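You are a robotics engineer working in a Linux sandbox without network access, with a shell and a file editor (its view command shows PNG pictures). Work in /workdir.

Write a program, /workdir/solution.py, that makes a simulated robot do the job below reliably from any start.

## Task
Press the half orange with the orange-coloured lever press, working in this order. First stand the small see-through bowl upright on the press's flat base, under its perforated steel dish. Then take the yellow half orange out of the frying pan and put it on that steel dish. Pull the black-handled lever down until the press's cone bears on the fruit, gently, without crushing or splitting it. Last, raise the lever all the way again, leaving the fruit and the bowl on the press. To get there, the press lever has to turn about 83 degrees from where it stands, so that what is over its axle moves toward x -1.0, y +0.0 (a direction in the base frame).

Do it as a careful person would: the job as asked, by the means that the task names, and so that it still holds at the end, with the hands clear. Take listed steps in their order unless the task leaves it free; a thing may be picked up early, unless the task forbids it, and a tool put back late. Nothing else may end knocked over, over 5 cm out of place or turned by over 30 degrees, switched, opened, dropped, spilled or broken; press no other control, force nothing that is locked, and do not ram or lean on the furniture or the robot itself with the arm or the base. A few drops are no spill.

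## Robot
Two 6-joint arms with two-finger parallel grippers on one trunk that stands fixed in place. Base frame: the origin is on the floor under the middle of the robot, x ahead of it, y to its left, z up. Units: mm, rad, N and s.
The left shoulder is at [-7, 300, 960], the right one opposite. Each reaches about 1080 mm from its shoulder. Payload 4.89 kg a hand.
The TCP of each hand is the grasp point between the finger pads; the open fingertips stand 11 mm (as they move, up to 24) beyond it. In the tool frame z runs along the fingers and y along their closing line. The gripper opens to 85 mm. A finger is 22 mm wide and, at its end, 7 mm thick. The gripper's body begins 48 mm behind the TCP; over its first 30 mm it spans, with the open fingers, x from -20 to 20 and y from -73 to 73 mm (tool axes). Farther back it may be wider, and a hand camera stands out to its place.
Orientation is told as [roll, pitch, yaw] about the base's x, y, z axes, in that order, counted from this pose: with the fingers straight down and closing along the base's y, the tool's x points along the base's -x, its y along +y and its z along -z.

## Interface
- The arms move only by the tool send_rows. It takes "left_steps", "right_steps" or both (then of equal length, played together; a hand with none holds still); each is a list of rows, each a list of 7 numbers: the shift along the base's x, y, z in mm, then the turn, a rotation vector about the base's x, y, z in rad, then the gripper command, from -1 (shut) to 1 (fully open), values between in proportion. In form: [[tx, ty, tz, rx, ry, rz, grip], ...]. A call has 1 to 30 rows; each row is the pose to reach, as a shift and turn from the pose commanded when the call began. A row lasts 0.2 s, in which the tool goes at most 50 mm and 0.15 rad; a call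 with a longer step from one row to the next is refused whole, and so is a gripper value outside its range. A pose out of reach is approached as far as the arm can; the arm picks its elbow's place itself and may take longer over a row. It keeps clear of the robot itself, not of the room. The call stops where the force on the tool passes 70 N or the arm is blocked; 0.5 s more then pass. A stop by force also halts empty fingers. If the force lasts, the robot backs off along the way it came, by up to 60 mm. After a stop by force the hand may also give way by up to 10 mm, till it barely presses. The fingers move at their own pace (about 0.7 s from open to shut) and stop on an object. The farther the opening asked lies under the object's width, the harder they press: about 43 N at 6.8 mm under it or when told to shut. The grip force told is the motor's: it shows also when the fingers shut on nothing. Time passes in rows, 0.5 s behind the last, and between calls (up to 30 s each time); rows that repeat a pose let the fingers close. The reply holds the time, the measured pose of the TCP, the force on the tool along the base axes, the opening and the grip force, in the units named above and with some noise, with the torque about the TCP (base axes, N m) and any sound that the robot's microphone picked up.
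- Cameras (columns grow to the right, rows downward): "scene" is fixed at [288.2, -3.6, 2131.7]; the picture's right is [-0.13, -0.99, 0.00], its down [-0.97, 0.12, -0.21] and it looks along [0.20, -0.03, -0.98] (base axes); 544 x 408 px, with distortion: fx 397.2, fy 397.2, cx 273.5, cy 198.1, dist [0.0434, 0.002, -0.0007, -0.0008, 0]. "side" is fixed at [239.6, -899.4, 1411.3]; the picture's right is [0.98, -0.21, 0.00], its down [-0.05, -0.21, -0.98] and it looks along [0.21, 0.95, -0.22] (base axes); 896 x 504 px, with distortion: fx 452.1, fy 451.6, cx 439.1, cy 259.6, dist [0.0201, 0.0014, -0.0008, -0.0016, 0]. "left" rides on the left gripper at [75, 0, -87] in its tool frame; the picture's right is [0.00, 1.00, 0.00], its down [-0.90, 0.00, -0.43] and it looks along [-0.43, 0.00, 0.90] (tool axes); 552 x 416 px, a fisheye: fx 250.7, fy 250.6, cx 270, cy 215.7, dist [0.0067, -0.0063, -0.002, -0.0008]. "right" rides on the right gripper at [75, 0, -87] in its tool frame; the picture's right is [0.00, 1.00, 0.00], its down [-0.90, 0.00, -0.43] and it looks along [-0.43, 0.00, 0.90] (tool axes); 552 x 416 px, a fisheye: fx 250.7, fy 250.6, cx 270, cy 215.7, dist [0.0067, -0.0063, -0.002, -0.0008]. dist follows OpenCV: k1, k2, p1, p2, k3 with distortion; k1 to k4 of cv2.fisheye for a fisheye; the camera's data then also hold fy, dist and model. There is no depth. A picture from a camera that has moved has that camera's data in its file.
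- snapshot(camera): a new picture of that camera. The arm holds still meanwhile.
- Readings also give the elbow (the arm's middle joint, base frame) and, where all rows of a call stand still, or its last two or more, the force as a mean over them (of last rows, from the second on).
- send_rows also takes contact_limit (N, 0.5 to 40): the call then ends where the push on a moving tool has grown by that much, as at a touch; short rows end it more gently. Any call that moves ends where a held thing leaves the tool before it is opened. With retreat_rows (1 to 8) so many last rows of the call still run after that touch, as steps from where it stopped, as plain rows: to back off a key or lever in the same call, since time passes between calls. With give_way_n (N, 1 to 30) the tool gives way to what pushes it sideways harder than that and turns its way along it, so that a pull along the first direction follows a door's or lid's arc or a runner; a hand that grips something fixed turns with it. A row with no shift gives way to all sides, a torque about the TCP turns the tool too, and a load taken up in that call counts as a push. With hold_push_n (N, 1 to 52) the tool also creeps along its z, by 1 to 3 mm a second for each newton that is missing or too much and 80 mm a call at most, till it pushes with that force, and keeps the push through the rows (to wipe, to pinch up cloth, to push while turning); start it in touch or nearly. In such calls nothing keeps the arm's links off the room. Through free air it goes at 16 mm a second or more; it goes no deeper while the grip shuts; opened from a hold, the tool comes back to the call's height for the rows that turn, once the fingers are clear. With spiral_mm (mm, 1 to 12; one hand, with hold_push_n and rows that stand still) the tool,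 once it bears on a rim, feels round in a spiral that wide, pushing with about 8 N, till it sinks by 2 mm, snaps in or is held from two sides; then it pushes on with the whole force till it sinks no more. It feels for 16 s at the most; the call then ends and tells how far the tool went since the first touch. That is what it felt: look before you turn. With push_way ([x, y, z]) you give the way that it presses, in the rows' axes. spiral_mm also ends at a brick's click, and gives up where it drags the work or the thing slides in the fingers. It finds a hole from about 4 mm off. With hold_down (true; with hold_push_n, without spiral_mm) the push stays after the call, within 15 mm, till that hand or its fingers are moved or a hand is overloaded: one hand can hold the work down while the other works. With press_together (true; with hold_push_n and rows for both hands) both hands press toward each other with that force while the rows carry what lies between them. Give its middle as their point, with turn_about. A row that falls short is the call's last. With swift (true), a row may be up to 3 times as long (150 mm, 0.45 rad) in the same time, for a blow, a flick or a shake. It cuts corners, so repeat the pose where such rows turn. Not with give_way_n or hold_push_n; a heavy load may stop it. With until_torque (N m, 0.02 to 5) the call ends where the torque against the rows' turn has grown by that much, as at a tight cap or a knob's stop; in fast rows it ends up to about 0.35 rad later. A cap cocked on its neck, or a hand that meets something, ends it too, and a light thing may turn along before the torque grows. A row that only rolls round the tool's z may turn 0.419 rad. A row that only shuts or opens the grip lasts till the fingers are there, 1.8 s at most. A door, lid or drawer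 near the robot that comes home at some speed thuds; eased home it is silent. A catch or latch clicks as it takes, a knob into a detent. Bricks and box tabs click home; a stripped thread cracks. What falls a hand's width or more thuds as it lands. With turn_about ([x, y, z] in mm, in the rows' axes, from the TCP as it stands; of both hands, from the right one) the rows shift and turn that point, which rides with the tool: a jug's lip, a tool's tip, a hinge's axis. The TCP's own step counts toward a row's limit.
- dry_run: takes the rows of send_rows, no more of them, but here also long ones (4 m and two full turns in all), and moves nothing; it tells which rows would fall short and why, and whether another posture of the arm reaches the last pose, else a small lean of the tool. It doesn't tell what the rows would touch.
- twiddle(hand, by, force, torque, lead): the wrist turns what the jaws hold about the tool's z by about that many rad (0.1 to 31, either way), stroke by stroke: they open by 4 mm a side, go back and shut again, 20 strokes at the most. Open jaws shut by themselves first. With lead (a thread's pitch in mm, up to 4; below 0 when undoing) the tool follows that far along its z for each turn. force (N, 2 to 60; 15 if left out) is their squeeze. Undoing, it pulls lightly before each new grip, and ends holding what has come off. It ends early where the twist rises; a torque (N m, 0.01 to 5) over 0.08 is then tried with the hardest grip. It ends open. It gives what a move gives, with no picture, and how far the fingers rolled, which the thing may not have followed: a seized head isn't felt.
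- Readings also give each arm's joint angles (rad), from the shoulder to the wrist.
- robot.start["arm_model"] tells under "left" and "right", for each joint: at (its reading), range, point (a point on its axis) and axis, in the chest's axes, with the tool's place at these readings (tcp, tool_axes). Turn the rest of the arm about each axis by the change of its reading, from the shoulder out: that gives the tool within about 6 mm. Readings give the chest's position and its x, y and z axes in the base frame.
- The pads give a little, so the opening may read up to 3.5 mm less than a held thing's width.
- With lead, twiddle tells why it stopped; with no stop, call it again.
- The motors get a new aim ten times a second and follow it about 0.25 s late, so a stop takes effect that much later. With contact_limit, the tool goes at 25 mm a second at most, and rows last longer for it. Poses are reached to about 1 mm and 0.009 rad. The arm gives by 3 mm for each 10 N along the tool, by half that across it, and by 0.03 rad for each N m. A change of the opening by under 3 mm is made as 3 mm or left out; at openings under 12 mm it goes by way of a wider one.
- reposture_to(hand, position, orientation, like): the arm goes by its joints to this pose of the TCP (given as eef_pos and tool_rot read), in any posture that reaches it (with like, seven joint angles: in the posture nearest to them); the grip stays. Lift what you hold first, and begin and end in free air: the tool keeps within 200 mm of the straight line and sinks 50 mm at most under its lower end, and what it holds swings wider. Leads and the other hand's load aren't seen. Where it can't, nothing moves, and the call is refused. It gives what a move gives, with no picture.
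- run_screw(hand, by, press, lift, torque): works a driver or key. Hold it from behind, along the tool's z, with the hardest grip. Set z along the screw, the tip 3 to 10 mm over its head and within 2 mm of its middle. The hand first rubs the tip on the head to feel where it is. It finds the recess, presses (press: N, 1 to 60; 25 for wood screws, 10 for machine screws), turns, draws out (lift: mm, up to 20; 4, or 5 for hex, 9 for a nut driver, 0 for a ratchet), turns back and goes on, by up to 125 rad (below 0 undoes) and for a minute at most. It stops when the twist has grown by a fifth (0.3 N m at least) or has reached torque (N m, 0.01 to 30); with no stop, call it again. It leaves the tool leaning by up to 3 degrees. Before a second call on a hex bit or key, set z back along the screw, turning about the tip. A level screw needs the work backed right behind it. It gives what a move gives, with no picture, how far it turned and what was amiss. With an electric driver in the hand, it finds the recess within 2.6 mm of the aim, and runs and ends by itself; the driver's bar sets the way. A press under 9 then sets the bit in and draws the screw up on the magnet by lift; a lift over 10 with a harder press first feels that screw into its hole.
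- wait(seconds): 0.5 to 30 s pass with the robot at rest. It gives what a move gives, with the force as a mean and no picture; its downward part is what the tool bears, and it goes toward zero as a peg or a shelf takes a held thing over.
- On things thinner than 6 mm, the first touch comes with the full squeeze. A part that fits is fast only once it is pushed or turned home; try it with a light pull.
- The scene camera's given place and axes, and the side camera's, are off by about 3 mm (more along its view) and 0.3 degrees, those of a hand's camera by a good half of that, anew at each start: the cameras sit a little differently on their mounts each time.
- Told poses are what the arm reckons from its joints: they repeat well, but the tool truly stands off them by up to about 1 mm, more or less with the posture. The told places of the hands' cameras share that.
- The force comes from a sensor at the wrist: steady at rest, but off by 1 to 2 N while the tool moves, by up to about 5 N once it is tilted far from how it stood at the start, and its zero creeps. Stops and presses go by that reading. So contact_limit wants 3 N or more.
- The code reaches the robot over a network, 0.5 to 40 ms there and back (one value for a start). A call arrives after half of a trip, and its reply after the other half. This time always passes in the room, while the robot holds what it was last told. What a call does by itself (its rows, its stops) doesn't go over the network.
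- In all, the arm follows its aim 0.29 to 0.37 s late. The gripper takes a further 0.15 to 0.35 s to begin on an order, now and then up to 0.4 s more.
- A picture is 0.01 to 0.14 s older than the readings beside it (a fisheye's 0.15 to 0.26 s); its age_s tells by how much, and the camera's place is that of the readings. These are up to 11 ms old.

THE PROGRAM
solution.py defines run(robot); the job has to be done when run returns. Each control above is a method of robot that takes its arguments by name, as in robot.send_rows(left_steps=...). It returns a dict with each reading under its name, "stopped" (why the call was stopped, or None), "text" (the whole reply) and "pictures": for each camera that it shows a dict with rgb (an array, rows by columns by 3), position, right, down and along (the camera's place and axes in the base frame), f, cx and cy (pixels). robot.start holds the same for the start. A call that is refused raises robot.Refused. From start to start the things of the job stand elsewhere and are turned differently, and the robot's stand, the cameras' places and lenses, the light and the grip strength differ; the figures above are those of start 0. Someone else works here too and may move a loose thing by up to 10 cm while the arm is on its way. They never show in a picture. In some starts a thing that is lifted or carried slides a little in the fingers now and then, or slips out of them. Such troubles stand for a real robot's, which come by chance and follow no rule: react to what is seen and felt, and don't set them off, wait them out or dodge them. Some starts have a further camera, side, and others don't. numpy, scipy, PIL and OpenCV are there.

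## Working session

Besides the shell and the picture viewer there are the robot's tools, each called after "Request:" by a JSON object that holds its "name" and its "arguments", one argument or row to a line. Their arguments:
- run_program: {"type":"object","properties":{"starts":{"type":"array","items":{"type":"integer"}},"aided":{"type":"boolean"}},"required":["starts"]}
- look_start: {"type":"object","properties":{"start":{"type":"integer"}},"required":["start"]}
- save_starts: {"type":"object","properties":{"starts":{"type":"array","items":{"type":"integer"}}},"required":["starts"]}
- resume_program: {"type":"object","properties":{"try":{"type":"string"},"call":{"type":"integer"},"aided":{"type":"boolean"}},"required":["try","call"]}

Start 0 reads:
clock: 0.0
left_eef_pos: [377.2, 88.6, 1447.5]
left_tool_rot: [0.002, 0.0, -0.002]
left_contact_force: [0.0, 0.0, 0.0]
left_wrist_torque: [0.0, 0.0, 0.0]
left_width: 85.1
left_gripper_force: 0.0
left_joint angles: [0.511, 0.267, 0.0, 0.351, 0.616, 1.571, 0.51]
left_elbow: [154.0, 358.9, 1370.2]
right_eef_pos: [331.2, -202.4, 1447.2]
right_tool_rot: [0.0, 0.0, 0.0]
right_contact_force: [0.0, 0.0, 0.0]
right_wrist_torque: [0.0, 0.0, 0.0]
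right_width: 85.1
right_gripper_force: 0.0
right_joint angles: [0.281, -0.059, 0.0, 0.738, 0.677, 1.571, 0.281]
right_elbow: [33.9, -420.0, 1383.9]
chest position: [0.0, -0.1, 959.8]
chest axes: [[1.0, 0.0, 0.0], [0.0, 1.0, 0.0], [0.0, 0.0, 1.0]]
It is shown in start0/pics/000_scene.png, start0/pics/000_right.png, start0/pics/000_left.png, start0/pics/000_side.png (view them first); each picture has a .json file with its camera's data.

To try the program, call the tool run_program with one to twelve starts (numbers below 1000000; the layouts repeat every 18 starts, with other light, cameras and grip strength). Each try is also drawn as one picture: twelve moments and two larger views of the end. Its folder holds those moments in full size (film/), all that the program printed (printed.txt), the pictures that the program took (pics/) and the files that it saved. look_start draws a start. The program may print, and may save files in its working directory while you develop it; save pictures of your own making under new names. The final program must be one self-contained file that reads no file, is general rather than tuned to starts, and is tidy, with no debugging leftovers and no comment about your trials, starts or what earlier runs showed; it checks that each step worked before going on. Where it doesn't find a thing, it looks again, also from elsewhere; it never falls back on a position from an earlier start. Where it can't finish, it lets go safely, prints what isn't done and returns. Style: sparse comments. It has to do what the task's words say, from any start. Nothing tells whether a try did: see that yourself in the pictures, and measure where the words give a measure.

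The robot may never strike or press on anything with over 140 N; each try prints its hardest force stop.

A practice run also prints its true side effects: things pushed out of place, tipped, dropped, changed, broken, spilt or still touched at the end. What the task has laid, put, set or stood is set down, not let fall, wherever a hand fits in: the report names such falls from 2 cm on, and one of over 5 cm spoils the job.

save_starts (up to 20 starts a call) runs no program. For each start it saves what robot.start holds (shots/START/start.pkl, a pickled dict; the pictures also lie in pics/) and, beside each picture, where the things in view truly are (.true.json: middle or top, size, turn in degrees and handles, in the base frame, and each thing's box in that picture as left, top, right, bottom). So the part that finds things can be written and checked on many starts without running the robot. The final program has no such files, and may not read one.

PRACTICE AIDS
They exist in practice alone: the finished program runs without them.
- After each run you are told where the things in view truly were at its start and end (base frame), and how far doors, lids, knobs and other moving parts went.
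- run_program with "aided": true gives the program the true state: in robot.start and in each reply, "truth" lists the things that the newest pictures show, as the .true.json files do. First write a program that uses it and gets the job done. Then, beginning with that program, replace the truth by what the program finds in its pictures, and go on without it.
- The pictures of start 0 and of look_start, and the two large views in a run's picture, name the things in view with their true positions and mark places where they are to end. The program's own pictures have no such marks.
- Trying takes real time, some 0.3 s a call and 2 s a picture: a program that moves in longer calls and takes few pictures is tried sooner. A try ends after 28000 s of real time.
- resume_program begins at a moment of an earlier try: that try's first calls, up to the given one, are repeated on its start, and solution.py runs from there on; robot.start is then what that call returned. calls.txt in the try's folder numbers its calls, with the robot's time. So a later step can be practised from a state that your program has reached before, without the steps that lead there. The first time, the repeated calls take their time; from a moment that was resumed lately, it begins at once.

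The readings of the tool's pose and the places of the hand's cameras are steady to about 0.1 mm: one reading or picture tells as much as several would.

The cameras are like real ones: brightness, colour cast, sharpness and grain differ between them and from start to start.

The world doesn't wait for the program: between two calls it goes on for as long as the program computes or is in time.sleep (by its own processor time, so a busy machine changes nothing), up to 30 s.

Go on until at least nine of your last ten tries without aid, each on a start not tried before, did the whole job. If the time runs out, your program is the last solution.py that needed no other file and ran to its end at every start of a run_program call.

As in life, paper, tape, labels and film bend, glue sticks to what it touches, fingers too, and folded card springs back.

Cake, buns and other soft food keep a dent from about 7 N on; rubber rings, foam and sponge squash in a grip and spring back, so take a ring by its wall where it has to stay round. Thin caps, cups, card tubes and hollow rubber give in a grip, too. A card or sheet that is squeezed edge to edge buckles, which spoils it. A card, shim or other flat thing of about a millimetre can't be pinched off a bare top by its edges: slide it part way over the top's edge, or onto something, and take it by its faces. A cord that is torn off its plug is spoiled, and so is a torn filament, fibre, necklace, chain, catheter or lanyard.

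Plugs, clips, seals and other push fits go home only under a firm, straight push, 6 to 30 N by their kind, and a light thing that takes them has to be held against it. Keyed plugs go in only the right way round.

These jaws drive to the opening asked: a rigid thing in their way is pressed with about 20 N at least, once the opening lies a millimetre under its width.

```bash
cd /workdir; ls -laR . | head -50; cat start0/pics/*.json; nproc; free -g; python3 -c "import cv2, scipy, numpy, sys; print(cv2.__version__, scipy.__version__, numpy.__version__, sys.version)"; pip list 2>/dev/null
```

```text
.:
total 16
drwxr-xr-x  4 agent agent 4096 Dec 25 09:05 .
drwxr-xr-x 22 root  root  4096 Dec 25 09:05 ..
drwxr-xr-x  2 agent agent 4096 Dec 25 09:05 pics
drwxr-xr-x  3 agent agent 4096 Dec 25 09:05 start0

./pics:
total 8
drwxr-xr-x 2 agent agent 4096 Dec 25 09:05 .
drwxr-xr-x 4 agent agent 4096 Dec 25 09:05 ..

./start0:
total 12
drwxr-xr-x 3 agent agent 4096 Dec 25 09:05 .
drwxr-xr-x 4 agent agent 4096 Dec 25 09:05 ..
drwxr-xr-x 2 agent agent 4096 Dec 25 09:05 pics

./start0/pics:
total 1548
drwxr-xr-x 2 agent agent   4096 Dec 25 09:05 .
drwxr-xr-x 3 agent agent   4096 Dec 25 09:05 ..
-rw-r--r-- 1 agent agent    268 Jan  1  1970 000_left.json
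-rw-r--r-- 1 agent agent 362187 Jan  1  1970 000_left.png
-rw-r--r-- 1 agent agent    270 Jan  1  1970 000_right.json
-rw-r--r-- 1 agent agent 306136 Jan  1  1970 000_right.png
-rw-r--r-- 1 agent agent    273 Jan  1  1970 000_scene.json
-rw-r--r-- 1 agent agent 341820 Jan  1  1970 000_scene.png
-rw-r--r-- 1 agent agent    275 Jan  1  1970 000_side.json
-rw-r--r-- 1 agent agent 544269 Jan  1  1970 000_side.png
{"position": [301.9, 88.5, 1535.1], "right": [0.0021, 1.0, 0.0025], "down": [0.9023, -0.003, 0.4311], "along": [0.4311, 0.0013, -0.9023], "f": 250.7, "cx": 270.0, "cy": 215.7, "fy": 250.6, "dist": [0.0067, -0.0063, -0.002, -0.0008], "model": "fisheye", "age_s": 0.217}{"position": [255.8, -202.5, 1534.5], "right": [0.0002, 1.0, 0.0013], "down": [0.9024, -0.0007, 0.4308], "along": [0.4308, 0.001, -0.9024], "f": 250.7, "cx": 270.0, "cy": 215.7, "fy": 250.6, "dist": [0.0067, -0.0063, -0.002, -0.0008], "model": "fisheye", "age_s": 0.254}{"position": [288.2, -3.6, 2131.7], "right": [-0.1271, -0.9919, 0.0], "down": [-0.9705, 0.1244, -0.2067], "along": [0.205, -0.0263, -0.9784], "f": 397.2, "cx": 273.5, "cy": 198.1, "fy": 397.2, "dist": [0.0434, 0.002, -0.0007, -0.0008, 0], "model": "radial", "age_s": 0.024}{"position": [239.6, -899.4, 1411.3], "right": [0.9768, -0.2142, 0.0], "down": [-0.0466, -0.2126, -0.976], "along": [0.2091, 0.9534, -0.2177], "f": 452.1, "cx": 439.1, "cy": 259.6, "fy": 451.6, "dist": [0.0201, 0.0014, -0.0008, -0.0016, 0], "model": "radial", "age_s": 0.019}2
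               total        used        free      shared  buff/cache   available
Mem:               3           0           3           0           0           3
Swap:              0           0           0
4.12.0 1.16.1 2.3.5 3.13.15 (main, Aug  5 2026, 12:25:43) [GCC 15.3.0]
```

View /workdir/start0/pics/000_scene.png

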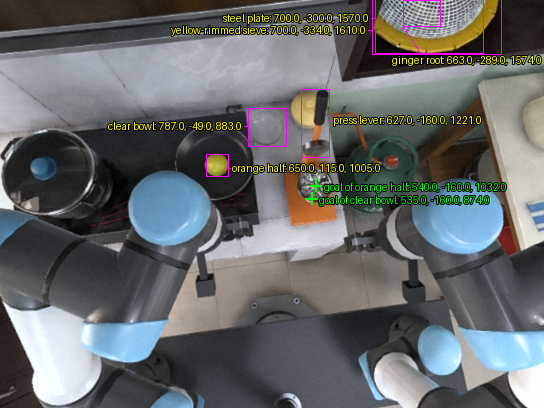

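View /workdir/start0/pics/000_right.png

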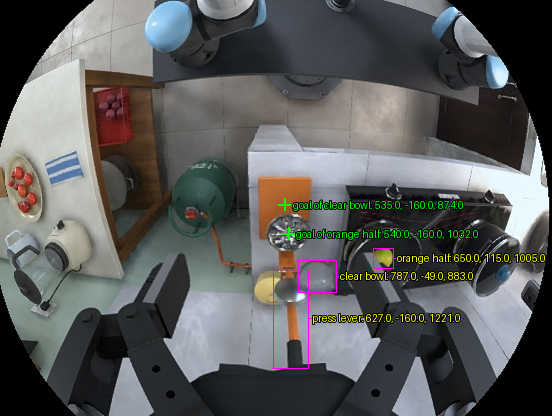

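View /workdir/start0/pics/000_left.png

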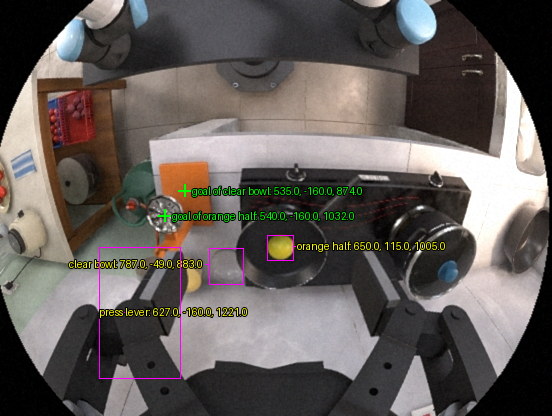

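View /workdir/start0/pics/000_side.png

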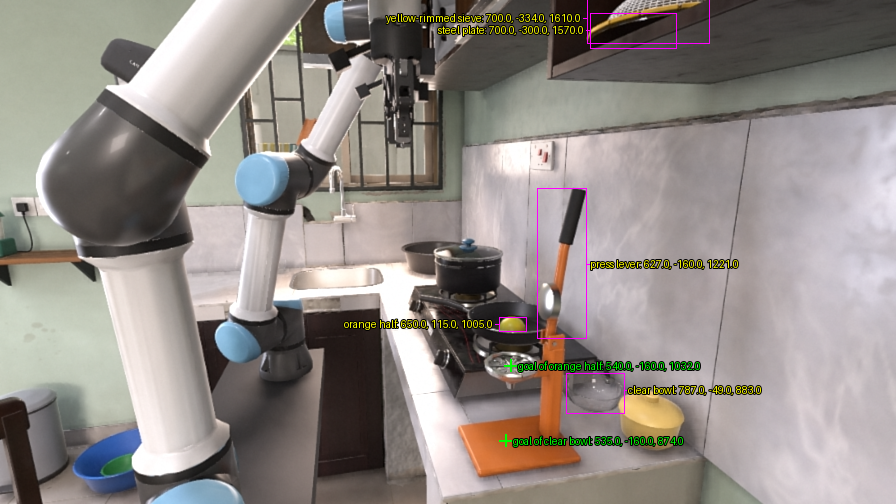

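Request:
{"name": "save_starts", "arguments": {
  "starts": [0,1,2,3,4,5,6,7,8,9,10,11,12,13,14,15,16,17]
}}

```text
shots/0: start.pkl, pics/000_scene.true.json, pics/000_right.true.json, pics/000_left.true.json, pics/000_side.true.json
shots/1: start.pkl, pics/000_scene.true.json, pics/000_right.true.json, pics/000_left.true.json, pics/000_side.true.json
shots/2: start.pkl, pics/000_scene.true.json, pics/000_right.true.json, pics/000_left.true.json, pics/000_side.true.json
shots/3: start.pkl, pics/000_scene.true.json, pics/000_right.true.json, pics/000_left.true.json, pics/000_side.true.json
shots/4: start.pkl, pics/000_scene.true.json, pics/000_right.true.json, pics/000_left.true.json, pics/000_side.true.json
shots/5: start.pkl, pics/000_scene.true.json, pics/000_right.true.json, pics/000_left.true.json, pics/000_side.true.json
shots/6: start.pkl, pics/000_scene.true.json, pics/000_right.true.json, pics/000_left.true.json, pics/000_side.true.json
shots/7: start.pkl, pics/000_scene.true.json, pics/000_right.true.json, pics/000_left.true.json, pics/000_side.true.json
shots/8: start.pkl, pics/000_scene.true.json, pics/000_right.true.json, pics/000_left.true.json, pics/000_side.true.json
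shots/9: start.pkl, pics/000_scene.true.json, pics/000_right.true.json, pics/000_left.true.json, pics/000_side.true.json
shots/10: start.pkl, pics/000_scene.true.json, pics/000_right.true.json, pics/000_left.true.json, pics/000_side.true.json
shots/11: start.pkl, pics/000_scene.true.json, pics/000_right.true.json, pics/000_left.true.json, pics/000_side.true.json
shots/12: start.pkl, pics/000_scene.true.json, pics/000_right.true.json, pics/000_left.true.json, pics/000_side.true.json
shots/13: start.pkl, pics/000_scene.true.json, pics/000_right.true.json, pics/000_left.true.json, pics/000_side.true.json
shots/14: start.pkl, pics/000_scene.true.json, pics/000_right.true.json, pics/000_left.true.json, pics/000_side.true.json
shots/15: start.pkl, pics/000_scene.true.json, pics/000_right.true.json, pics/000_left.true.json, pics/000_side.true.json
shots/16: start.pkl, pics/000_scene.true.json, pics/000_right.true.json, pics/000_left.true.json, pics/000_side.true.json
shots/17: start.pkl, pics/000_scene.true.json, pics/000_right.true.json, pics/000_left.true.json, pics/000_side.true.json
```

```bash
cd /workdir; ls shots/0 shots/0/pics; cat shots/0/pics/000_scene.true.json; echo; cat shots/0/pics/000_right.true.json; echo; python3 -c "
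import pickle,numpy as np
d=pickle.load(open('shots/0/start.pkl','rb'))
for k,v in d.items():
    if k=='pictures':
        for c,p in v.items(): print(c,{a:(b if a!='rgb' else b.shape) for a,b in p.items()})
    else: print(k,':',v)
"
```

```text
shots/0:
pics
start.pkl

shots/0/pics:
000_left.json
000_left.png
000_left.true.json
000_right.json
000_right.png
000_right.true.json
000_scene.json
000_scene.png
000_scene.true.json
000_side.json
000_side.png
000_side.true.json
{"time_s": 0.0, "things": [{"name": "clear bowl", "centre": [787.0, -49.0, 883.0], "size": [128.0, 125.0, 47.0], "yaw": 98.0, "tilt": 0, "foot_top_z": [860.0, 907.0], "box": [248, 108, 286, 146]}, {"name": "press foot", "top": [535.0, -160.0, 874.0], "size": [90.0, 90.0], "yaw": -90.0}, {"name": "orange half", "centre": [650.0, 115.0, 1005.0], "size": [68.0, 68.0, 33.0], "yaw": 0.0, "tilt": 0, "foot_top_z": [989.0, 1022.0], "box": [206, 154, 228, 176]}, {"name": "press dish", "top": [540.0, -160.0, 1032.0], "size": [80.0, 80.0], "yaw": -90.0}, {"name": "press lever", "centre": [627.0, -160.0, 1221.0], "handles": [[648.0, -160.0, 1316.0]], "moves": "turns", "axis": [0.0, 1.0, 0.0], "pivot": [615.0, -160.0, 1078.0], "now": 95.0, "shut_open": [0.0, 95.0], "box": [301, 89, 329, 157]}, {"name": "ginger root", "centre": [663.0, -289.0, 1574.0], "size": [58.0, 39.0, 21.0], "yaw": 60.0, "tilt": 0, "foot_top_z": [1563.0, 1584.0], "box": [403, 0, 440, 26]}, {"name": "steel plate", "centre": [700.0, -300.0, 1570.0], "size": [210.0, 210.0, 24.0], "yaw": 0.0, "tilt": 0, "foot_top_z": [1558.0, 1582.0], "box": [375, -16, 483, 53]}, {"name": "yellow-rimmed sieve", "centre": [700.0, -334.0, 1610.0], "size": [283.0, 216.0, 56.0], "yaw": -90.0, "tilt": 0, "foot_top_z": [1582.0, 1638.0], "box": [372, -17, 501, 54]}]}
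{"time_s": 0.0, "things": [{"name": "clear bowl", "centre": [787.0, -49.0, 883.0], "size": [128.0, 125.0, 47.0], "yaw": 98.0, "tilt": 0, "foot_top_z": [860.0, 907.0], "box": [298, 260, 336, 292]}, {"name": "press foot", "top": [535.0, -160.0, 874.0], "size": [90.0, 90.0], "yaw": -90.0}, {"name": "orange half", "centre": [650.0, 115.0, 1005.0], "size": [68.0, 68.0, 33.0], "yaw": 0.0, "tilt": 0, "foot_top_z": [989.0, 1022.0], "box": [373, 248, 393, 268]}, {"name": "press dish", "top": [540.0, -160.0, 1032.0], "size": [80.0, 80.0], "yaw": -90.0}, {"name": "press lever", "centre": [627.0, -160.0, 1221.0], "handles": [[648.0, -160.0, 1316.0]], "moves": "turns", "axis": [0.0, 1.0, 0.0], "pivot": [615.0, -160.0, 1078.0], "now": 95.0, "shut_open": [0.0, 95.0], "box": [273, 269, 308, 368]}, {"name": "ginger root", "centre": [663.0, -289.0, 1574.0], "size": [58.0, 39.0, 21.0], "yaw": 60.0, "tilt": 0, "foot_top_z": [1563.0, 1584.0]}, {"name": "steel plate", "centre": [700.0, -300.0, 1570.0], "size": [210.0, 210.0, 24.0], "yaw": 0.0, "tilt": 0, "foot_top_z": [1558.0, 1582.0]}, {"name": "yellow-rimmed sieve", "centre": [700.0, -334.0, 1610.0], "size": [283.0, 216.0, 56.0], "yaw": -90.0, "tilt": 0, "foot_top_z": [1582.0, 1638.0]}]}
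stopped : None
text : clock: 0.0
left_eef_pos: [377.2, 88.6, 1447.5]
left_tool_rot: [0.002, 0.0, -0.002]
left_contact_force: [0.0, 0.0, 0.0]
left_wrist_torque: [0.0, 0.0, 0.0]
left_width: 85.1
left_gripper_force: 0.0
left_joint angles: [0.511, 0.267, 0.0, 0.351, 0.616, 1.571, 0.51]
left_elbow: [154.0, 358.9, 1370.2]
right_eef_pos: [331.2, -202.4, 1447.2]
right_tool_rot: [0.0, 0.0, 0.0]
right_contact_force: [0.0, 0.0, 0.0]
right_wrist_torque: [0.0, 0.0, 0.0]
right_width: 85.1
right_gripper_force: 0.0
right_joint angles: [0.281, -0.059, 0.0, 0.738, 0.677, 1.571, 0.281]
right_elbow: [33.9, -420.0, 1383.9]
chest position: [0.0, -0.1, 959.8]
chest axes: [[1.0, 0.0, 0.0], [0.0, 1.0, 0.0], [0.0, 0.0, 1.0]]
clock : 0.0
left_eef_pos : [377.2, 88.6, 1447.5]
left_tool_rot : [0.002, 0.0, -0.002]
left_contact_force : [0.0, 0.0, 0.0]
left_wrist_torque : [0.0, 0.0, 0.0]
left_width : 85.1
left_gripper_force : 0.0
left_joint angles : [0.511, 0.267, 0.0, 0.351, 0.616, 1.571, 0.51]
left_elbow : [154.0, 358.9, 1370.2]
right_eef_pos : [331.2, -202.4, 1447.2]
right_tool_rot : [0.0, 0.0, 0.0]
right_contact_force : [0.0, 0.0, 0.0]
right_wrist_torque : [0.0, 0.0, 0.0]
right_width : 85.1
right_gripper_force : 0.0
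right_joint angles : [0.281, -0.059, 0.0, 0.738, 0.677, 1.571, 0.281]
right_elbow : [33.9, -420.0, 1383.9]
chest position : [0.0, -0.1, 959.8]
chest axes : [[1.0, 0.0, 0.0], [0.0, 1.0, 0.0], [0.0, 0.0, 1.0]]
scene {'position': array([ 288.2,   -3.6, 2131.7]), 'right': array([-0.1271, -0.9919,  0.    ]), 'down': array([-0.9705,  0.1244, -0.2067]), 'along': array([ 0.205 , -0.0263, -0.9784]), 'f': 397.2, 'cx': 273.5, 'cy': 198.1, 'fy': 397.2, 'dist': array([ 0.0434,  0.002 , -0.0007, -0.0008,  0.    ]), 'model': 'radial', 'age_s': 0.024, 'rgb': (408, 544, 3)}
right {'position': array([ 255.8, -202.5, 1534.5]), 'right': array([2.0e-04, 1.0e+00, 1.3e-03]), 'down': array([ 9.024e-01, -7.000e-04,  4.308e-01]), 'along': array([ 0.4308,  0.001 , -0.9024]), 'f': 250.7, 'cx': 270.0, 'cy': 215.7, 'fy': 250.6, 'dist': array([ 0.0067, -0.0063, -0.002 , -0.0008]), 'model': 'fisheye', 'age_s': 0.254, 'rgb': (416, 552, 3)}
left {'position': array([ 301.9,   88.5, 1535.1]), 'right': array([0.0021, 1.    , 0.0025]), 'down': array([ 0.9023, -0.003 ,  0.4311]), 'along': array([ 0.4311,  0.0013, -0.9023]), 'f': 250.7, 'cx': 270.0, 'cy': 215.7, 'fy': 250.6, 'dist': array([ 0.0067, -0.0063, -0.002 , -0.0008]), 'model': 'fisheye', 'age_s': 0.217, 'rgb': (416, 552, 3)}
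side {'position': array([ 239.6, -899.4, 1411.3]), 'right': array([ 0.9768, -0.2142,  0.    ]), 'down': array([-0.0466, -0.2126, -0.976 ]), 'along': array([ 0.2091,  0.9534, -0.2177]), 'f': 452.1, 'cx': 439.1, 'cy': 259.6, 'fy': 451.6, 'dist': array([ 0.0201,  0.0014, -0.0008, -0.0016,  0.    ]), 'model': 'radial', 'age_s': 0.019, 'rgb': (504, 896, 3)}
arm_model : {'left': {'at': [0.51138, 0.26704, 0.0, 0.35029, 0.61628, 1.57167, 0.50946], 'range': [[-2.96706, 2.96706], [-1.65806, 1.95477], [0.0, 0.0], [0.03491, 2.86234], [-1.15192, 4.76475], [-2.96706, 2.96706], [-3.05433, 3.05433]], 'point': [[60.0, 420.0, 0.0], [-7.5, 299.7, 0.0], [-7.5, 299.7, 0.0], [154.4, 359.0, 409.9], [352.3, 248.0, 729.6], [290.1, 137.2, 729.6], [377.3, 88.4, 629.5]], 'axis': [[0.0, 0.0, -1.0], [0.4894, 0.8721, 0.0], [0.0, 0.0, 0.0], [0.4894, 0.8721, 0.0], [-0.4894, -0.8721, 0.0], [0.8721, -0.4894, -0.001], [0.0005, -0.0012, 1.0]], 'slides': [False, False, False, False, False, False, False], 'tcp': [377.2, 88.6, 487.4], 'tool_axes': [[-1.0, 0.0019, 0.0005], [0.0019, 1.0, 0.0012], [-0.0005, 0.0012, -1.0]]}, 'right': {'at': [0.28013, -0.05917, 0.0, 0.73775, 0.67806, 1.57062, 0.28013], 'range': [[-2.96706, 2.96706], [-1.65806, 1.95477], [0.0, 0.0], [0.03491, 2.86234], [-1.15192, 4.76475], [-2.96706, 2.96706], [-3.05433, 3.05433]], 'point': [[60.0, -420.0, 0.0], [21.8, -287.4, 0.0], [21.8, -287.4, 0.0], [33.9, -420.2, 424.3], [270.4, -352.2, 729.4], [235.3, -230.1, 729.4], [331.3, -202.5, 629.4]], 'axis': [[0.0, 0.0, 1.0], [-0.2765, 0.961, 0.0], [0.0, 0.0, 0.0], [-0.2765, 0.961, 0.0], [0.2765, -0.961, 0.0], [-0.961, -0.2765, 0.0005], [-0.0006, 0.0, -1.0]], 'slides': [False, False, False, False, False, False, False], 'tcp': [331.2, -202.5, 487.3], 'tool_axes': [[-1.0, -0.0001, 0.0006], [-0.0001, 1.0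, 0.0], [-0.0006, 0.0, -1.0]]}}
```

```bash
cd /workdir; cat > summ.py <<'E'
import pickle,json,glob,sys,numpy as np
for s in map(int,sys.argv[1:]):
    d=pickle.load(open(f'shots/{s}/start.pkl','rb'))
    T={}
    for f in glob.glob(f'shots/{s}/pics/*.true.json'):
        for t in json.load(open(f))['things']: T[t['name']]=t
    print('==',s,list(d['pictures']),'L',d['left_eef_pos'],d['left_tool_rot'],'R',d['right_eef_pos'],d['right_tool_rot'],'chest',d['chest position'], np.round(d['chest axes'][0],2))
    for n,t in T.items():
        print('   ',n,{k:v for k,v in t.items() if k not in('name','box','moves','shut_open')})
E
python3 summ.py $(seq 0 17)
```

```text
== 0 ['scene', 'right', 'left', 'side'] L [377.2, 88.6, 1447.5] [0.002, 0.0, -0.002] R [331.2, -202.4, 1447.2] [0.0, 0.0, 0.0] chest [0.0, -0.1, 959.8] [1. 0. 0.]
    clear bowl {'centre': [787.0, -49.0, 883.0], 'size': [128.0, 125.0, 47.0], 'yaw': 98.0, 'tilt': 0, 'foot_top_z': [860.0, 907.0]}
    press foot {'top': [535.0, -160.0, 874.0], 'size': [90.0, 90.0], 'yaw': -90.0}
    orange half {'centre': [650.0, 115.0, 1005.0], 'size': [68.0, 68.0, 33.0], 'yaw': 0.0, 'tilt': 0, 'foot_top_z': [989.0, 1022.0]}
    press dish {'top': [540.0, -160.0, 1032.0], 'size': [80.0, 80.0], 'yaw': -90.0}
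    press lever {'centre': [627.0, -160.0, 1221.0], 'handles': [[648.0, -160.0, 1316.0]], 'axis': [0.0, 1.0, 0.0], 'pivot': [615.0, -160.0, 1078.0], 'now': 95.0}
    ginger root {'centre': [663.0, -289.0, 1574.0], 'size': [58.0, 39.0, 21.0], 'yaw': 60.0, 'tilt': 0, 'foot_top_z': [1563.0, 1584.0]}
    steel plate {'centre': [700.0, -300.0, 1570.0], 'size': [210.0, 210.0, 24.0], 'yaw': 0.0, 'tilt': 0, 'foot_top_z': [1558.0, 1582.0]}
    yellow-rimmed sieve {'centre': [700.0, -334.0, 1610.0], 'size': [283.0, 216.0, 56.0], 'yaw': -90.0, 'tilt': 0, 'foot_top_z': [1582.0, 1638.0]}
== 1 ['scene', 'right', 'left', 'side'] L [364.1, 133.3, 1447.8] [0.0, 0.0, 0.0] R [351.1, -165.4, 1447.7] [0.0, -0.002, 0.0] chest [0.0, 0.1, 960.1] [1. 0. 0.]
    clear bowl {'centre': [823.0, -5.0, 883.0], 'size': [128.0, 125.0, 47.0], 'yaw': -175.0, 'tilt': 0, 'foot_top_z': [860.0, 907.0]}
    press foot {'top': [585.0, -110.0, 874.0], 'size': [90.0, 90.0], 'yaw': -90.0}
    orange half {'centre': [700.0, 165.0, 1005.0], 'size': [68.0, 68.0, 33.0], 'yaw': 0.0, 'tilt': 0, 'foot_top_z': [989.0, 1022.0]}
    press dish {'top': [590.0, -110.0, 1032.0], 'size': [80.0, 80.0], 'yaw': -90.0}
    press lever {'centre': [677.0, -110.0, 1221.0], 'handles': [[698.0, -110.0, 1316.0]], 'axis': [0.0, 1.0, 0.0], 'pivot': [665.0, -110.0, 1078.0], 'now': 95.0}
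    steel plate {'centre': [750.0, -250.0, 1570.0], 'size': [210.0, 210.0, 24.0], 'yaw': 0.0, 'tilt': 0, 'foot_top_z': [1558.0, 1582.0]}
    yellow-rimmed sieve {'centre': [750.0, -284.0, 1610.0], 'size': [283.0, 216.0, 56.0], 'yaw': -90.0, 'tilt': 0, 'foot_top_z': [1582.0, 1638.0]}
== 2 ['scene', 'right', 'left', 'side'] L [374.1, 104.5, 1447.9] [0.0, -0.002, 0.0] R [338.6, -189.9, 1447.4] [0.0, 0.0, 0.0] chest [0.1, -0.0, 960.0] [1. 0. 0.]
    clear bowl {'centre': [827.0, -51.0, 884.0], 'size': [128.0, 125.0, 47.0], 'yaw': 12.0, 'tilt': 1, 'foot_top_z': [860.0, 908.0]}
    press foot {'top': [585.0, -160.0, 874.0], 'size': [90.0, 90.0], 'yaw': -90.0}
    orange half {'centre': [700.0, 115.0, 1005.0], 'size': [68.0, 68.0, 33.0], 'yaw': 0.0, 'tilt': 0, 'foot_top_z': [989.0, 1022.0]}
    press dish {'top': [590.0, -160.0, 1032.0], 'size': [80.0, 80.0], 'yaw': -90.0}
    press lever {'centre': [677.0, -160.0, 1221.0], 'handles': [[698.0, -160.0, 1316.0]], 'axis': [0.0, 1.0, 0.0], 'pivot': [665.0, -160.0, 1078.0], 'now': 95.0}
== 3 ['scene', 'right', 'left', 'side'] L [364.8, 132.9, 1447.8] [0.0, 0.0, 0.0] R [325.7, -210.4, 1447.5] [0.0, 0.0, 0.0] chest [0.0, 0.0, 960.0] [1. 0. 0.]
    clear bowl {'centre': [763.0, -4.0, 883.0], 'size': [128.0, 125.0, 47.0], 'yaw': 2.0, 'tilt': 0, 'foot_top_z': [860.0, 907.0]}
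    press foot {'top': [535.0, -110.0, 874.0], 'size': [90.0, 90.0], 'yaw': -90.0}
    orange half {'centre': [650.0, 165.0, 1005.0], 'size': [68.0, 68.0, 33.0], 'yaw': 0.0, 'tilt': 0, 'foot_top_z': [989.0, 1022.0]}
    press dish {'top': [540.0, -110.0, 1032.0], 'size': [80.0, 80.0], 'yaw': -90.0}
    press lever {'centre': [627.0, -110.0, 1221.0], 'handles': [[648.0, -110.0, 1316.0]], 'axis': [0.0, 1.0, 0.0], 'pivot': [615.0, -110.0, 1078.0], 'now': 95.0}
    ginger root {'centre': [663.0, -239.0, 1574.0], 'size': [58.0, 39.0, 21.0], 'yaw': 60.0, 'tilt': 0, 'foot_top_z': [1563.0, 1584.0]}
    steel plate {'centre': [700.0, -250.0, 1570.0], 'size': [210.0, 210.0, 24.0], 'yaw': 0.0, 'tilt': 0, 'foot_top_z': [1558.0, 1582.0]}
    yellow-rimmed sieve {'centre': [700.0, -284.0, 1610.0], 'size': [283.0, 216.0, 56.0], 'yaw': -90.0, 'tilt': 0, 'foot_top_z': [1582.0, 1638.0]}
== 4 ['scene', 'right', 'left', 'side'] L [373.9, 103.2, 1447.6] [0.0, 0.0, 0.0] R [339.9, -187.8, 1447.9] [-0.002, -0.004, 0.0] chest [-0.1, -0.0, 960.0] [1. 0. 0.]
    clear bowl {'centre': [775.0, -1.0, 883.0], 'size': [128.0, 125.0, 47.0], 'yaw': 1.0, 'tilt': 0, 'foot_top_z': [860.0, 907.0]}
    press foot {'top': [485.0, -110.0, 874.0], 'size': [90.0, 90.0], 'yaw': -90.0}
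    orange half {'centre': [600.0, 165.0, 1005.0], 'size': [68.0, 68.0, 33.0], 'yaw': 0.0, 'tilt': 0, 'foot_top_z': [989.0, 1022.0]}
    press dish {'top': [490.0, -110.0, 1032.0], 'size': [80.0, 80.0], 'yaw': -90.0}
    press lever {'centre': [577.0, -110.0, 1221.0], 'handles': [[598.0, -110.0, 1316.0]], 'axis': [0.0, 1.0, 0.0], 'pivot': [565.0, -110.0, 1078.0], 'now': 95.0}
    ginger root {'centre': [613.0, -239.0, 1574.0], 'size': [58.0, 39.0, 21.0], 'yaw': 60.0, 'tilt': 0, 'foot_top_z': [1563.0, 1584.0]}
    steel plate {'centre': [650.0, -250.0, 1570.0], 'size': [210.0, 210.0, 24.0], 'yaw': 0.0, 'tilt': 0, 'foot_top_z': [1558.0, 1582.0]}
    yellow-rimmed sieve {'centre': [650.0, -284.0, 1610.0], 'size': [283.0, 216.0, 56.0], 'yaw': -90.0, 'tilt': 0, 'foot_top_z': [1582.0, 1638.0]}
== 5 ['scene', 'right', 'left', 'side'] L [377.7, 88.3, 1447.4] [0.0, 0.0, 0.0] R [337.5, -191.5, 1447.3] [0.0, 0.0, 0.0] chest [-0.0, 0.0, 959.9] [1. 0. 0.]
    clear bowl {'centre': [774.0, 1.0, 883.0], 'size': [128.0, 125.0, 47.0], 'yaw': 102.0, 'tilt': 0, 'foot_top_z': [860.0, 907.0]}
    press foot {'top': [485.0, -110.0, 874.0], 'size': [90.0, 90.0], 'yaw': -90.0}
    orange half {'centre': [600.0, 165.0, 1005.0], 'size': [68.0, 68.0, 33.0], 'yaw': 0.0, 'tilt': 0, 'foot_top_z': [989.0, 1022.0]}
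    press dish {'top': [490.0, -110.0, 1032.0], 'size': [80.0, 80.0], 'yaw': -90.0}
    press lever {'centre': [577.0, -110.0, 1221.0], 'handles': [[598.0, -110.0, 1316.0]], 'axis': [0.0, 1.0, 0.0], 'pivot': [565.0, -110.0, 1078.0], 'now': 95.0}
    ginger root {'centre': [613.0, -239.0, 1574.0], 'size': [58.0, 39.0, 21.0], 'yaw': 60.0, 'tilt': 0, 'foot_top_z': [1563.0, 1584.0]}
    steel plate {'centre': [650.0, -250.0, 1570.0], 'size': [210.0, 210.0, 24.0], 'yaw': 0.0, 'tilt': 0, 'foot_top_z': [1558.0, 1582.0]}
    yellow-rimmed sieve {'centre': [650.0, -284.0, 1610.0], 'size': [283.0, 216.0, 56.0], 'yaw': -90.0, 'tilt': 0, 'foot_top_z': [1582.0, 1638.0]}
== 6 ['scene', 'right', 'left', 'side'] L [377.3, 89.9, 1447.7] [0.0, 0.0, 0.0] R [341.3, -183.9, 1448.1] [0.002, -0.002, 0.0] chest [0.1, -0.1, 960.0] [1. 0. 0.]
    clear bowl {'centre': [782.0, -1.0, 883.0], 'size': [128.0, 125.0, 47.0], 'yaw': -175.0, 'tilt': 0, 'foot_top_z': [860.0, 907.0]}
    press foot {'top': [535.0, -110.0, 874.0], 'size': [90.0, 90.0], 'yaw': -90.0}
    orange half {'centre': [650.0, 165.0, 1005.0], 'size': [68.0, 68.0, 33.0], 'yaw': 0.0, 'tilt': 0, 'foot_top_z': [989.0, 1022.0]}
    press dish {'top': [540.0, -110.0, 1032.0], 'size': [80.0, 80.0], 'yaw': -90.0}
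    press lever {'centre': [627.0, -110.0, 1221.0], 'handles': [[648.0, -110.0, 1316.0]], 'axis': [0.0, 1.0, 0.0], 'pivot': [615.0, -110.0, 1078.0], 'now': 95.0}
    ginger root {'centre': [663.0, -239.0, 1574.0], 'size': [58.0, 39.0, 21.0], 'yaw': 60.0, 'tilt': 0, 'foot_top_z': [1563.0, 1584.0]}
    steel plate {'centre': [700.0, -250.0, 1570.0], 'size': [210.0, 210.0, 24.0], 'yaw': 0.0, 'tilt': 0, 'foot_top_z': [1558.0, 1582.0]}
    yellow-rimmed sieve {'centre': [700.0, -284.0, 1610.0], 'size': [283.0, 216.0, 56.0], 'yaw': -90.0, 'tilt': 0, 'foot_top_z': [1582.0, 1638.0]}
== 7 ['scene', 'right', 'left', 'side'] L [512.9, 281.8, 1229.2] [0.0, 0.0, 0.0] R [290.3, -257.5, 1472.1] [0.0, -0.002, 0.0] chest [-0.1, 0.0, 960.0] [1. 0. 0.]
    clear bowl {'centre': [771.0, -104.0, 883.0], 'size': [128.0, 125.0, 47.0], 'yaw': 98.0, 'tilt': 0, 'foot_top_z': [860.0, 907.0]}
    press foot {'top': [535.0, -210.0, 874.0], 'size': [90.0, 90.0], 'yaw': -90.0}
    orange half {'centre': [650.0, 65.0, 1005.0], 'size': [68.0, 68.0, 33.0], 'yaw': 0.0, 'tilt': 0, 'foot_top_z': [989.0, 1022.0]}
    press dish {'top': [540.0, -210.0, 1032.0], 'size': [80.0, 80.0], 'yaw': -90.0}
    press lever {'centre': [627.0, -210.0, 1221.0], 'handles': [[648.0, -210.0, 1316.0]], 'axis': [0.0, 1.0, 0.0], 'pivot': [615.0, -210.0, 1078.0], 'now': 95.0}
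    glass pot lid {'centre': [655.0, 492.0, 1123.0], 'size': [232.0, 232.0, 53.0], 'yaw': 0.0, 'tilt': 0, 'foot_top_z': [1096.0, 1149.0]}
    frying pan {'centre': [592.0, 112.0, 1016.0], 'size': [375.0, 220.0, 61.0], 'yaw': 141.0, 'tilt': 0, 'foot_top_z': [985.0, 1046.0]}
    black pot {'centre': [655.0, 492.0, 1044.0], 'size': [305.0, 226.0, 117.0], 'yaw': 55.0, 'tilt': 0, 'foot_top_z': [985.0, 1102.0]}
    right stove knob {'centre': [475.0, 105.0, 911.0], 'handles': [[468.0, 105.0, 913.0]], 'axis': [0.93, 0.0, -0.37], 'pivot': [484.0, 105.0, 907.0], 'now': 0.0}
    left stove knob {'centre': [475.0, 540.0, 911.0], 'handles': [[468.0, 540.0, 913.0]], 'axis': [0.93, 0.0, -0.37], 'pivot': [484.0, 540.0, 907.0], 'now': 0.0}
    big red cooker switch {'centre': [874.0, 395.0, 1416.0], 'handles': [[870.0, 395.0, 1416.0]], 'axis': [0.0, -1.0, 0.0], 'pivot': [875.0, 395.0, 1416.0], 'now': 0.0}
    steel plate {'centre': [700.0, -350.0, 1570.0], 'size': [210.0, 210.0, 24.0], 'yaw': 0.0, 'tilt': 0, 'foot_top_z': [1558.0, 1582.0]}
    yellow-rimmed sieve {'centre': [700.0, -384.0, 1610.0], 'size': [283.0, 216.0, 56.0], 'yaw': -90.0, 'tilt': 0, 'foot_top_z': [1582.0, 1638.0]}
    small red socket switch {'centre': [874.0, 437.0, 1432.0], 'handles': [[870.0, 437.0, 1432.0]], 'axis': [0.0, -1.0, 0.0], 'pivot': [875.0, 437.0, 1432.0], 'now': 0.0}
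== 8 ['scene', 'right', 'left', 'side'] L [367.8, 124.2, 1447.2] [0.0, 0.0, 0.0] R [318.0, -222.5, 1447.7] [0.0, 0.0, 0.0] chest [-0.0, -0.1, 960.0] [1. 0. 0.]
    clear bowl {'centre': [719.0, -5.0, 883.0], 'size': [128.0, 125.0, 47.0], 'yaw': -7.0, 'tilt': 0, 'foot_top_z': [860.0, 907.0]}
    press foot {'top': [485.0, -110.0, 874.0], 'size': [90.0, 90.0], 'yaw': -90.0}
    orange half {'centre': [600.0, 165.0, 1005.0], 'size': [68.0, 68.0, 33.0], 'yaw': 0.0, 'tilt': 0, 'foot_top_z': [989.0, 1022.0]}
    press dish {'top': [490.0, -110.0, 1032.0], 'size': [80.0, 80.0], 'yaw': -90.0}
    press lever {'centre': [577.0, -110.0, 1221.0], 'handles': [[598.0, -110.0, 1316.0]], 'axis': [0.0, 1.0, 0.0], 'pivot': [565.0, -110.0, 1078.0], 'now': 95.0}
    ginger root {'centre': [613.0, -239.0, 1574.0], 'size': [58.0, 39.0, 21.0], 'yaw': 60.0, 'tilt': 0, 'foot_top_z': [1563.0, 1584.0]}
    steel plate {'centre': [650.0, -250.0, 1570.0], 'size': [210.0, 210.0, 24.0], 'yaw': 0.0, 'tilt': 0, 'foot_top_z': [1558.0, 1582.0]}
    yellow-rimmed sieve {'centre': [650.0, -284.0, 1610.0], 'size': [283.0, 216.0, 56.0], 'yaw': -90.0, 'tilt': 0, 'foot_top_z': [1582.0, 1638.0]}
== 9 ['scene', 'right', 'left', 'side'] L [383.3, 61.6, 1447.8] [0.0, 0.0, 0.002] R [311.6, -230.6, 1447.8] [0.002, -0.001, -0.001] chest [0.0, -0.1, 960.0] [1. 0. 0.]
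    clear bowl {'centre': [798.0, -55.0, 883.0], 'size': [128.0, 125.0, 47.0], 'yaw': 83.0, 'tilt': 0, 'foot_top_z': [860.0, 907.0]}
    press foot {'top': [585.0, -160.0, 874.0], 'size': [90.0, 90.0], 'yaw': -90.0}
    orange half {'centre': [700.0, 115.0, 1005.0], 'size': [68.0, 68.0, 33.0], 'yaw': 0.0, 'tilt': 0, 'foot_top_z': [989.0, 1022.0]}
    press dish {'top': [590.0, -160.0, 1032.0], 'size': [80.0, 80.0], 'yaw': -90.0}
    press lever {'centre': [677.0, -160.0, 1221.0], 'handles': [[698.0, -160.0, 1316.0]], 'axis': [0.0, 1.0, 0.0], 'pivot': [665.0, -160.0, 1078.0], 'now': 95.0}
    ginger root {'centre': [713.0, -289.0, 1574.0], 'size': [58.0, 39.0, 21.0], 'yaw': 60.0, 'tilt': 0, 'foot_top_z': [1563.0, 1584.0]}
== 10 ['scene', 'right', 'left', 'side'] L [382.0, 67.9, 1447.2] [0.0, 0.0, -0.002] R [321.4, -217.7, 1447.4] [0.0, 0.0, 0.0] chest [0.2, -0.0, 960.0] [1. 0. 0.]
    clear bowl {'centre': [727.0, -53.0, 883.0], 'size': [128.0, 125.0, 47.0], 'yaw': 163.0, 'tilt': 0, 'foot_top_z': [860.0, 907.0]}
    press foot {'top': [485.0, -160.0, 874.0], 'size': [90.0, 90.0], 'yaw': -90.0}
    orange half {'centre': [600.0, 115.0, 1005.0], 'size': [68.0, 68.0, 33.0], 'yaw': 0.0, 'tilt': 0, 'foot_top_z': [989.0, 1022.0]}
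    press dish {'top': [490.0, -160.0, 1032.0], 'size': [80.0, 80.0], 'yaw': -90.0}
    press lever {'centre': [577.0, -160.0, 1221.0], 'handles': [[598.0, -160.0, 1316.0]], 'axis': [0.0, 1.0, 0.0], 'pivot': [565.0, -160.0, 1078.0], 'now': 95.0}
    ginger root {'centre': [613.0, -289.0, 1574.0], 'size': [58.0, 39.0, 21.0], 'yaw': 60.0, 'tilt': 0, 'foot_top_z': [1563.0, 1584.0]}
    steel plate {'centre': [650.0, -300.0, 1570.0], 'size': [210.0, 210.0, 24.0], 'yaw': 0.0, 'tilt': 0, 'foot_top_z': [1558.0, 1582.0]}
    yellow-rimmed sieve {'centre': [650.0, -334.0, 1610.0], 'size': [283.0, 216.0, 56.0], 'yaw': -90.0, 'tilt': 0, 'foot_top_z': [1582.0, 1638.0]}
== 11 ['scene', 'right', 'left', 'side'] L [380.0, 78.5, 1447.4] [0.002, 0.002, 0.0] R [328.2, -207.0, 1447.5] [0.0, 0.0, 0.0] chest [-0.2, -0.0, 959.9] [1. 0. 0.]
    clear bowl {'centre': [729.0, -63.0, 883.0], 'size': [128.0, 125.0, 47.0], 'yaw': -179.0, 'tilt': 0, 'foot_top_z': [860.0, 907.0]}
    press foot {'top': [485.0, -160.0, 874.0], 'size': [90.0, 90.0], 'yaw': -90.0}
    orange half {'centre': [600.0, 115.0, 1005.0], 'size': [68.0, 68.0, 33.0], 'yaw': 0.0, 'tilt': 0, 'foot_top_z': [989.0, 1022.0]}
    press dish {'top': [490.0, -160.0, 1032.0], 'size': [80.0, 80.0], 'yaw': -90.0}
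    press lever {'centre': [577.0, -160.0, 1221.0], 'handles': [[598.0, -160.0, 1316.0]], 'axis': [0.0, 1.0, 0.0], 'pivot': [565.0, -160.0, 1078.0], 'now': 95.0}
    ginger root {'centre': [613.0, -289.0, 1574.0], 'size': [58.0, 39.0, 21.0], 'yaw': 60.0, 'tilt': 0, 'foot_top_z': [1563.0, 1584.0]}
    steel plate {'centre': [650.0, -300.0, 1570.0], 'size': [210.0, 210.0, 24.0], 'yaw': 0.0, 'tilt': 0, 'foot_top_z': [1558.0, 1582.0]}
    yellow-rimmed sieve {'centre': [650.0, -334.0, 1610.0], 'size': [283.0, 216.0, 56.0], 'yaw': -90.0, 'tilt': 0, 'foot_top_z': [1582.0, 1638.0]}
== 12 ['scene', 'right', 'left', 'side'] L [512.4, 282.2, 1229.5] [0.0, 0.0, 0.0] R [294.0, -252.8, 1447.5] [0.0, 0.0, 0.002] chest [0.1, -0.1, 959.8] [1. 0. 0.]
    clear bowl {'centre': [805.0, -122.0, 883.0], 'size': [128.0, 125.0, 47.0], 'yaw': 0.0, 'tilt': 0, 'foot_top_z': [860.0, 907.0]}
    press foot {'top': [535.0, -210.0, 874.0], 'size': [90.0, 90.0], 'yaw': -90.0}
    orange half {'centre': [650.0, 65.0, 1005.0], 'size': [68.0, 68.0, 33.0], 'yaw': 0.0, 'tilt': 0, 'foot_top_z': [989.0, 1022.0]}
    press dish {'top': [540.0, -210.0, 1032.0], 'size': [80.0, 80.0], 'yaw': -90.0}
    press lever {'centre': [627.0, -210.0, 1221.0], 'handles': [[648.0, -210.0, 1316.0]], 'axis': [0.0, 1.0, 0.0], 'pivot': [615.0, -210.0, 1078.0], 'now': 95.0}
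    glass pot lid {'centre': [655.0, 492.0, 1123.0], 'size': [232.0, 232.0, 53.0], 'yaw': 0.0, 'tilt': 0, 'foot_top_z': [1096.0, 1149.0]}
    frying pan {'centre': [592.0, 112.0, 1016.0], 'size': [375.0, 220.0, 61.0], 'yaw': 141.0, 'tilt': 0, 'foot_top_z': [985.0, 1046.0]}
    black pot {'centre': [655.0, 492.0, 1044.0], 'size': [305.0, 226.0, 117.0], 'yaw': 55.0, 'tilt': 0, 'foot_top_z': [985.0, 1102.0]}
    right stove knob {'centre': [475.0, 105.0, 911.0], 'handles': [[468.0, 105.0, 913.0]], 'axis': [0.93, 0.0, -0.37], 'pivot': [484.0, 105.0, 907.0], 'now': 0.0}
    ginger root {'centre': [663.0, -339.0, 1574.0], 'size': [58.0, 39.0, 21.0], 'yaw': 60.0, 'tilt': 0, 'foot_top_z': [1563.0, 1584.0]}
    left stove knob {'centre': [475.0, 540.0, 911.0], 'handles': [[468.0, 540.0, 913.0]], 'axis': [0.93, 0.0, -0.37], 'pivot': [484.0, 540.0, 907.0], 'now': 0.0}
    big red cooker switch {'centre': [874.0, 395.0, 1416.0], 'handles': [[870.0, 395.0, 1416.0]], 'axis': [0.0, -1.0, 0.0], 'pivot': [875.0, 395.0, 1416.0], 'now': 0.0}
    steel plate {'centre': [700.0, -350.0, 1570.0], 'size': [210.0, 210.0, 24.0], 'yaw': 0.0, 'tilt': 0, 'foot_top_z': [1558.0, 1582.0]}
    small red socket switch {'centre': [874.0, 437.0, 1432.0], 'handles': [[870.0, 437.0, 1432.0]], 'axis': [0.0, -1.0, 0.0], 'pivot': [875.0, 437.0, 1432.0], 'now': 0.0}
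    yellow-rimmed sieve {'centre': [700.0, -384.0, 1610.0], 'size': [283.0, 216.0, 56.0], 'yaw': -90.0, 'tilt': 0, 'foot_top_z': [1582.0, 1638.0]}
== 13 ['scene', 'right', 'left', 'side'] L [380.8, 76.8, 1446.7] [0.0, 0.002, 0.0] R [318.2, -221.7, 1447.4] [0.0, 0.0, 0.0] chest [0.0, 0.1, 959.9] [1. 0. 0.]
    clear bowl {'centre': [855.0, -72.0, 883.0], 'size': [128.0, 125.0, 47.0], 'yaw': 0.0, 'tilt': 0, 'foot_top_z': [860.0, 907.0]}
    press foot {'top': [585.0, -160.0, 874.0], 'size': [90.0, 90.0], 'yaw': -90.0}
    orange half {'centre': [700.0, 115.0, 1005.0], 'size': [68.0, 68.0, 33.0], 'yaw': 0.0, 'tilt': 0, 'foot_top_z': [989.0, 1022.0]}
    press dish {'top': [590.0, -160.0, 1032.0], 'size': [80.0, 80.0], 'yaw': -90.0}
    press lever {'centre': [677.0, -160.0, 1221.0], 'handles': [[698.0, -160.0, 1316.0]], 'axis': [0.0, 1.0, 0.0], 'pivot': [665.0, -160.0, 1078.0], 'now': 95.0}
    ginger root {'centre': [713.0, -289.0, 1574.0], 'size': [58.0, 39.0, 21.0], 'yaw': 60.0, 'tilt': 0, 'foot_top_z': [1563.0, 1584.0]}
== 14 ['scene', 'right', 'left', 'side'] L [374.1, 102.9, 1447.4] [0.0, 0.0, 0.0] R [337.8, -190.3, 1447.8] [0.0, -0.003, 0.0] chest [-0.1, 0.0, 960.0] [1. 0. 0.]
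    clear bowl {'centre': [805.0, -72.0, 883.0], 'size': [128.0, 125.0, 47.0], 'yaw': 0.0, 'tilt': 0, 'foot_top_z': [860.0, 907.0]}
    press foot {'top': [535.0, -160.0, 874.0], 'size': [90.0, 90.0], 'yaw': -90.0}
    orange half {'centre': [650.0, 115.0, 1005.0], 'size': [68.0, 68.0, 33.0], 'yaw': 0.0, 'tilt': 0, 'foot_top_z': [989.0, 1022.0]}
    press dish {'top': [540.0, -160.0, 1032.0], 'size': [80.0, 80.0], 'yaw': -90.0}
    press lever {'centre': [627.0, -160.0, 1221.0], 'handles': [[648.0, -160.0, 1316.0]], 'axis': [0.0, 1.0, 0.0], 'pivot': [615.0, -160.0, 1078.0], 'now': 95.0}
    ginger root {'centre': [663.0, -289.0, 1574.0], 'size': [58.0, 39.0, 21.0], 'yaw': 60.0, 'tilt': 0, 'foot_top_z': [1563.0, 1584.0]}
    steel plate {'centre': [700.0, -300.0, 1570.0], 'size': [210.0, 210.0, 24.0], 'yaw': 0.0, 'tilt': 0, 'foot_top_z': [1558.0, 1582.0]}
    yellow-rimmed sieve {'centre': [700.0, -334.0, 1610.0], 'size': [283.0, 216.0, 56.0], 'yaw': -90.0, 'tilt': 0, 'foot_top_z': [1582.0, 1638.0]}
== 15 ['scene', 'right', 'left', 'side'] L [373.5, 105.3, 1447.8] [0.0, -0.002, 0.0] R [337.7, -190.2, 1448.1] [0.003, -0.003, 0.005] chest [-0.0, -0.1, 959.9] [1. 0. 0.]
    clear bowl {'centre': [905.0, -72.0, 883.0], 'size': [128.0, 125.0, 47.0], 'yaw': 0.0, 'tilt': 0, 'foot_top_z': [860.0, 907.0]}
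    press foot {'top': [635.0, -160.0, 874.0], 'size': [90.0, 90.0], 'yaw': -90.0}
    orange half {'centre': [750.0, 115.0, 1005.0], 'size': [68.0, 68.0, 33.0], 'yaw': 0.0, 'tilt': 0, 'foot_top_z': [989.0, 1022.0]}
    press dish {'top': [640.0, -160.0, 1032.0], 'size': [80.0, 80.0], 'yaw': -90.0}
    press lever {'centre': [727.0, -160.0, 1221.0], 'handles': [[748.0, -160.0, 1316.0]], 'axis': [0.0, 1.0, 0.0], 'pivot': [715.0, -160.0, 1078.0], 'now': 95.0}
== 16 ['scene', 'right', 'left', 'side'] L [381.2, 72.7, 1446.9] [0.002, 0.0, 0.003] R [306.1, -238.2, 1447.8] [0.0, 0.0, 0.0] chest [-0.1, 0.2, 960.0] [1. 0. 0.]
    clear bowl {'centre': [905.0, -72.0, 883.0], 'size': [128.0, 125.0, 47.0], 'yaw': 0.0, 'tilt': 0, 'foot_top_z': [860.0, 907.0]}
    press foot {'top': [635.0, -160.0, 874.0], 'size': [90.0, 90.0], 'yaw': -90.0}
    orange half {'centre': [750.0, 115.0, 1005.0], 'size': [68.0, 68.0, 33.0], 'yaw': 0.0, 'tilt': 0, 'foot_top_z': [989.0, 1022.0]}
    press dish {'top': [640.0, -160.0, 1032.0], 'size': [80.0, 80.0], 'yaw': -90.0}
    press lever {'centre': [727.0, -160.0, 1221.0], 'handles': [[748.0, -160.0, 1316.0]], 'axis': [0.0, 1.0, 0.0], 'pivot': [715.0, -160.0, 1078.0], 'now': 95.0}
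== 17 ['scene', 'right', 'left', 'side'] L [373.4, 103.8, 1448.3] [0.0, -0.002, -0.004] R [316.1, -225.2, 1447.5] [0.0, 0.0, 0.0] chest [-0.1, 0.2, 959.9] [1. 0. 0.]
    clear bowl {'centre': [905.0, -72.0, 883.0], 'size': [128.0, 125.0, 47.0], 'yaw': 0.0, 'tilt': 0, 'foot_top_z': [860.0, 907.0]}
    press foot {'top': [635.0, -160.0, 874.0], 'size': [90.0, 90.0], 'yaw': -90.0}
    orange half {'centre': [750.0, 115.0, 1005.0], 'size': [68.0, 68.0, 33.0], 'yaw': 0.0, 'tilt': 0, 'foot_top_z': [989.0, 1022.0]}
    press dish {'top': [640.0, -160.0, 1032.0], 'size': [80.0, 80.0], 'yaw': -90.0}
    press lever {'centre': [727.0, -160.0, 1221.0], 'handles': [[748.0, -160.0, 1316.0]], 'axis': [0.0, 1.0, 0.0], 'pivot': [715.0, -160.0, 1078.0], 'now': 95.0}
```

```bash
cd /workdir; mkdir -p v; python3 -c "
import cv2,numpy as np
for cam,n,c in(('scene',9,3),('side',6,2),('right',9,3)):
  for k in range(0,18,n):
    ims=[]
    for s in range(k,k+n):
        im=cv2.imread(f'shots/{s}/pics/000_{cam}.png')
        if cam=='side': im=cv2.resize(im,(896,504))
        else: im=cv2.resize(im,(552,416))
        cv2.putText(im,str(s),(5,25),0,0.9,(0,0,255),2); ims.append(im)
    cv2.imwrite(f'v/{cam}{k}.jpg',np.vstack([np.hstack(ims[i:i+c]) for i in range(0,n,c)]),[1,90])
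"
```

```text
(no output)
```

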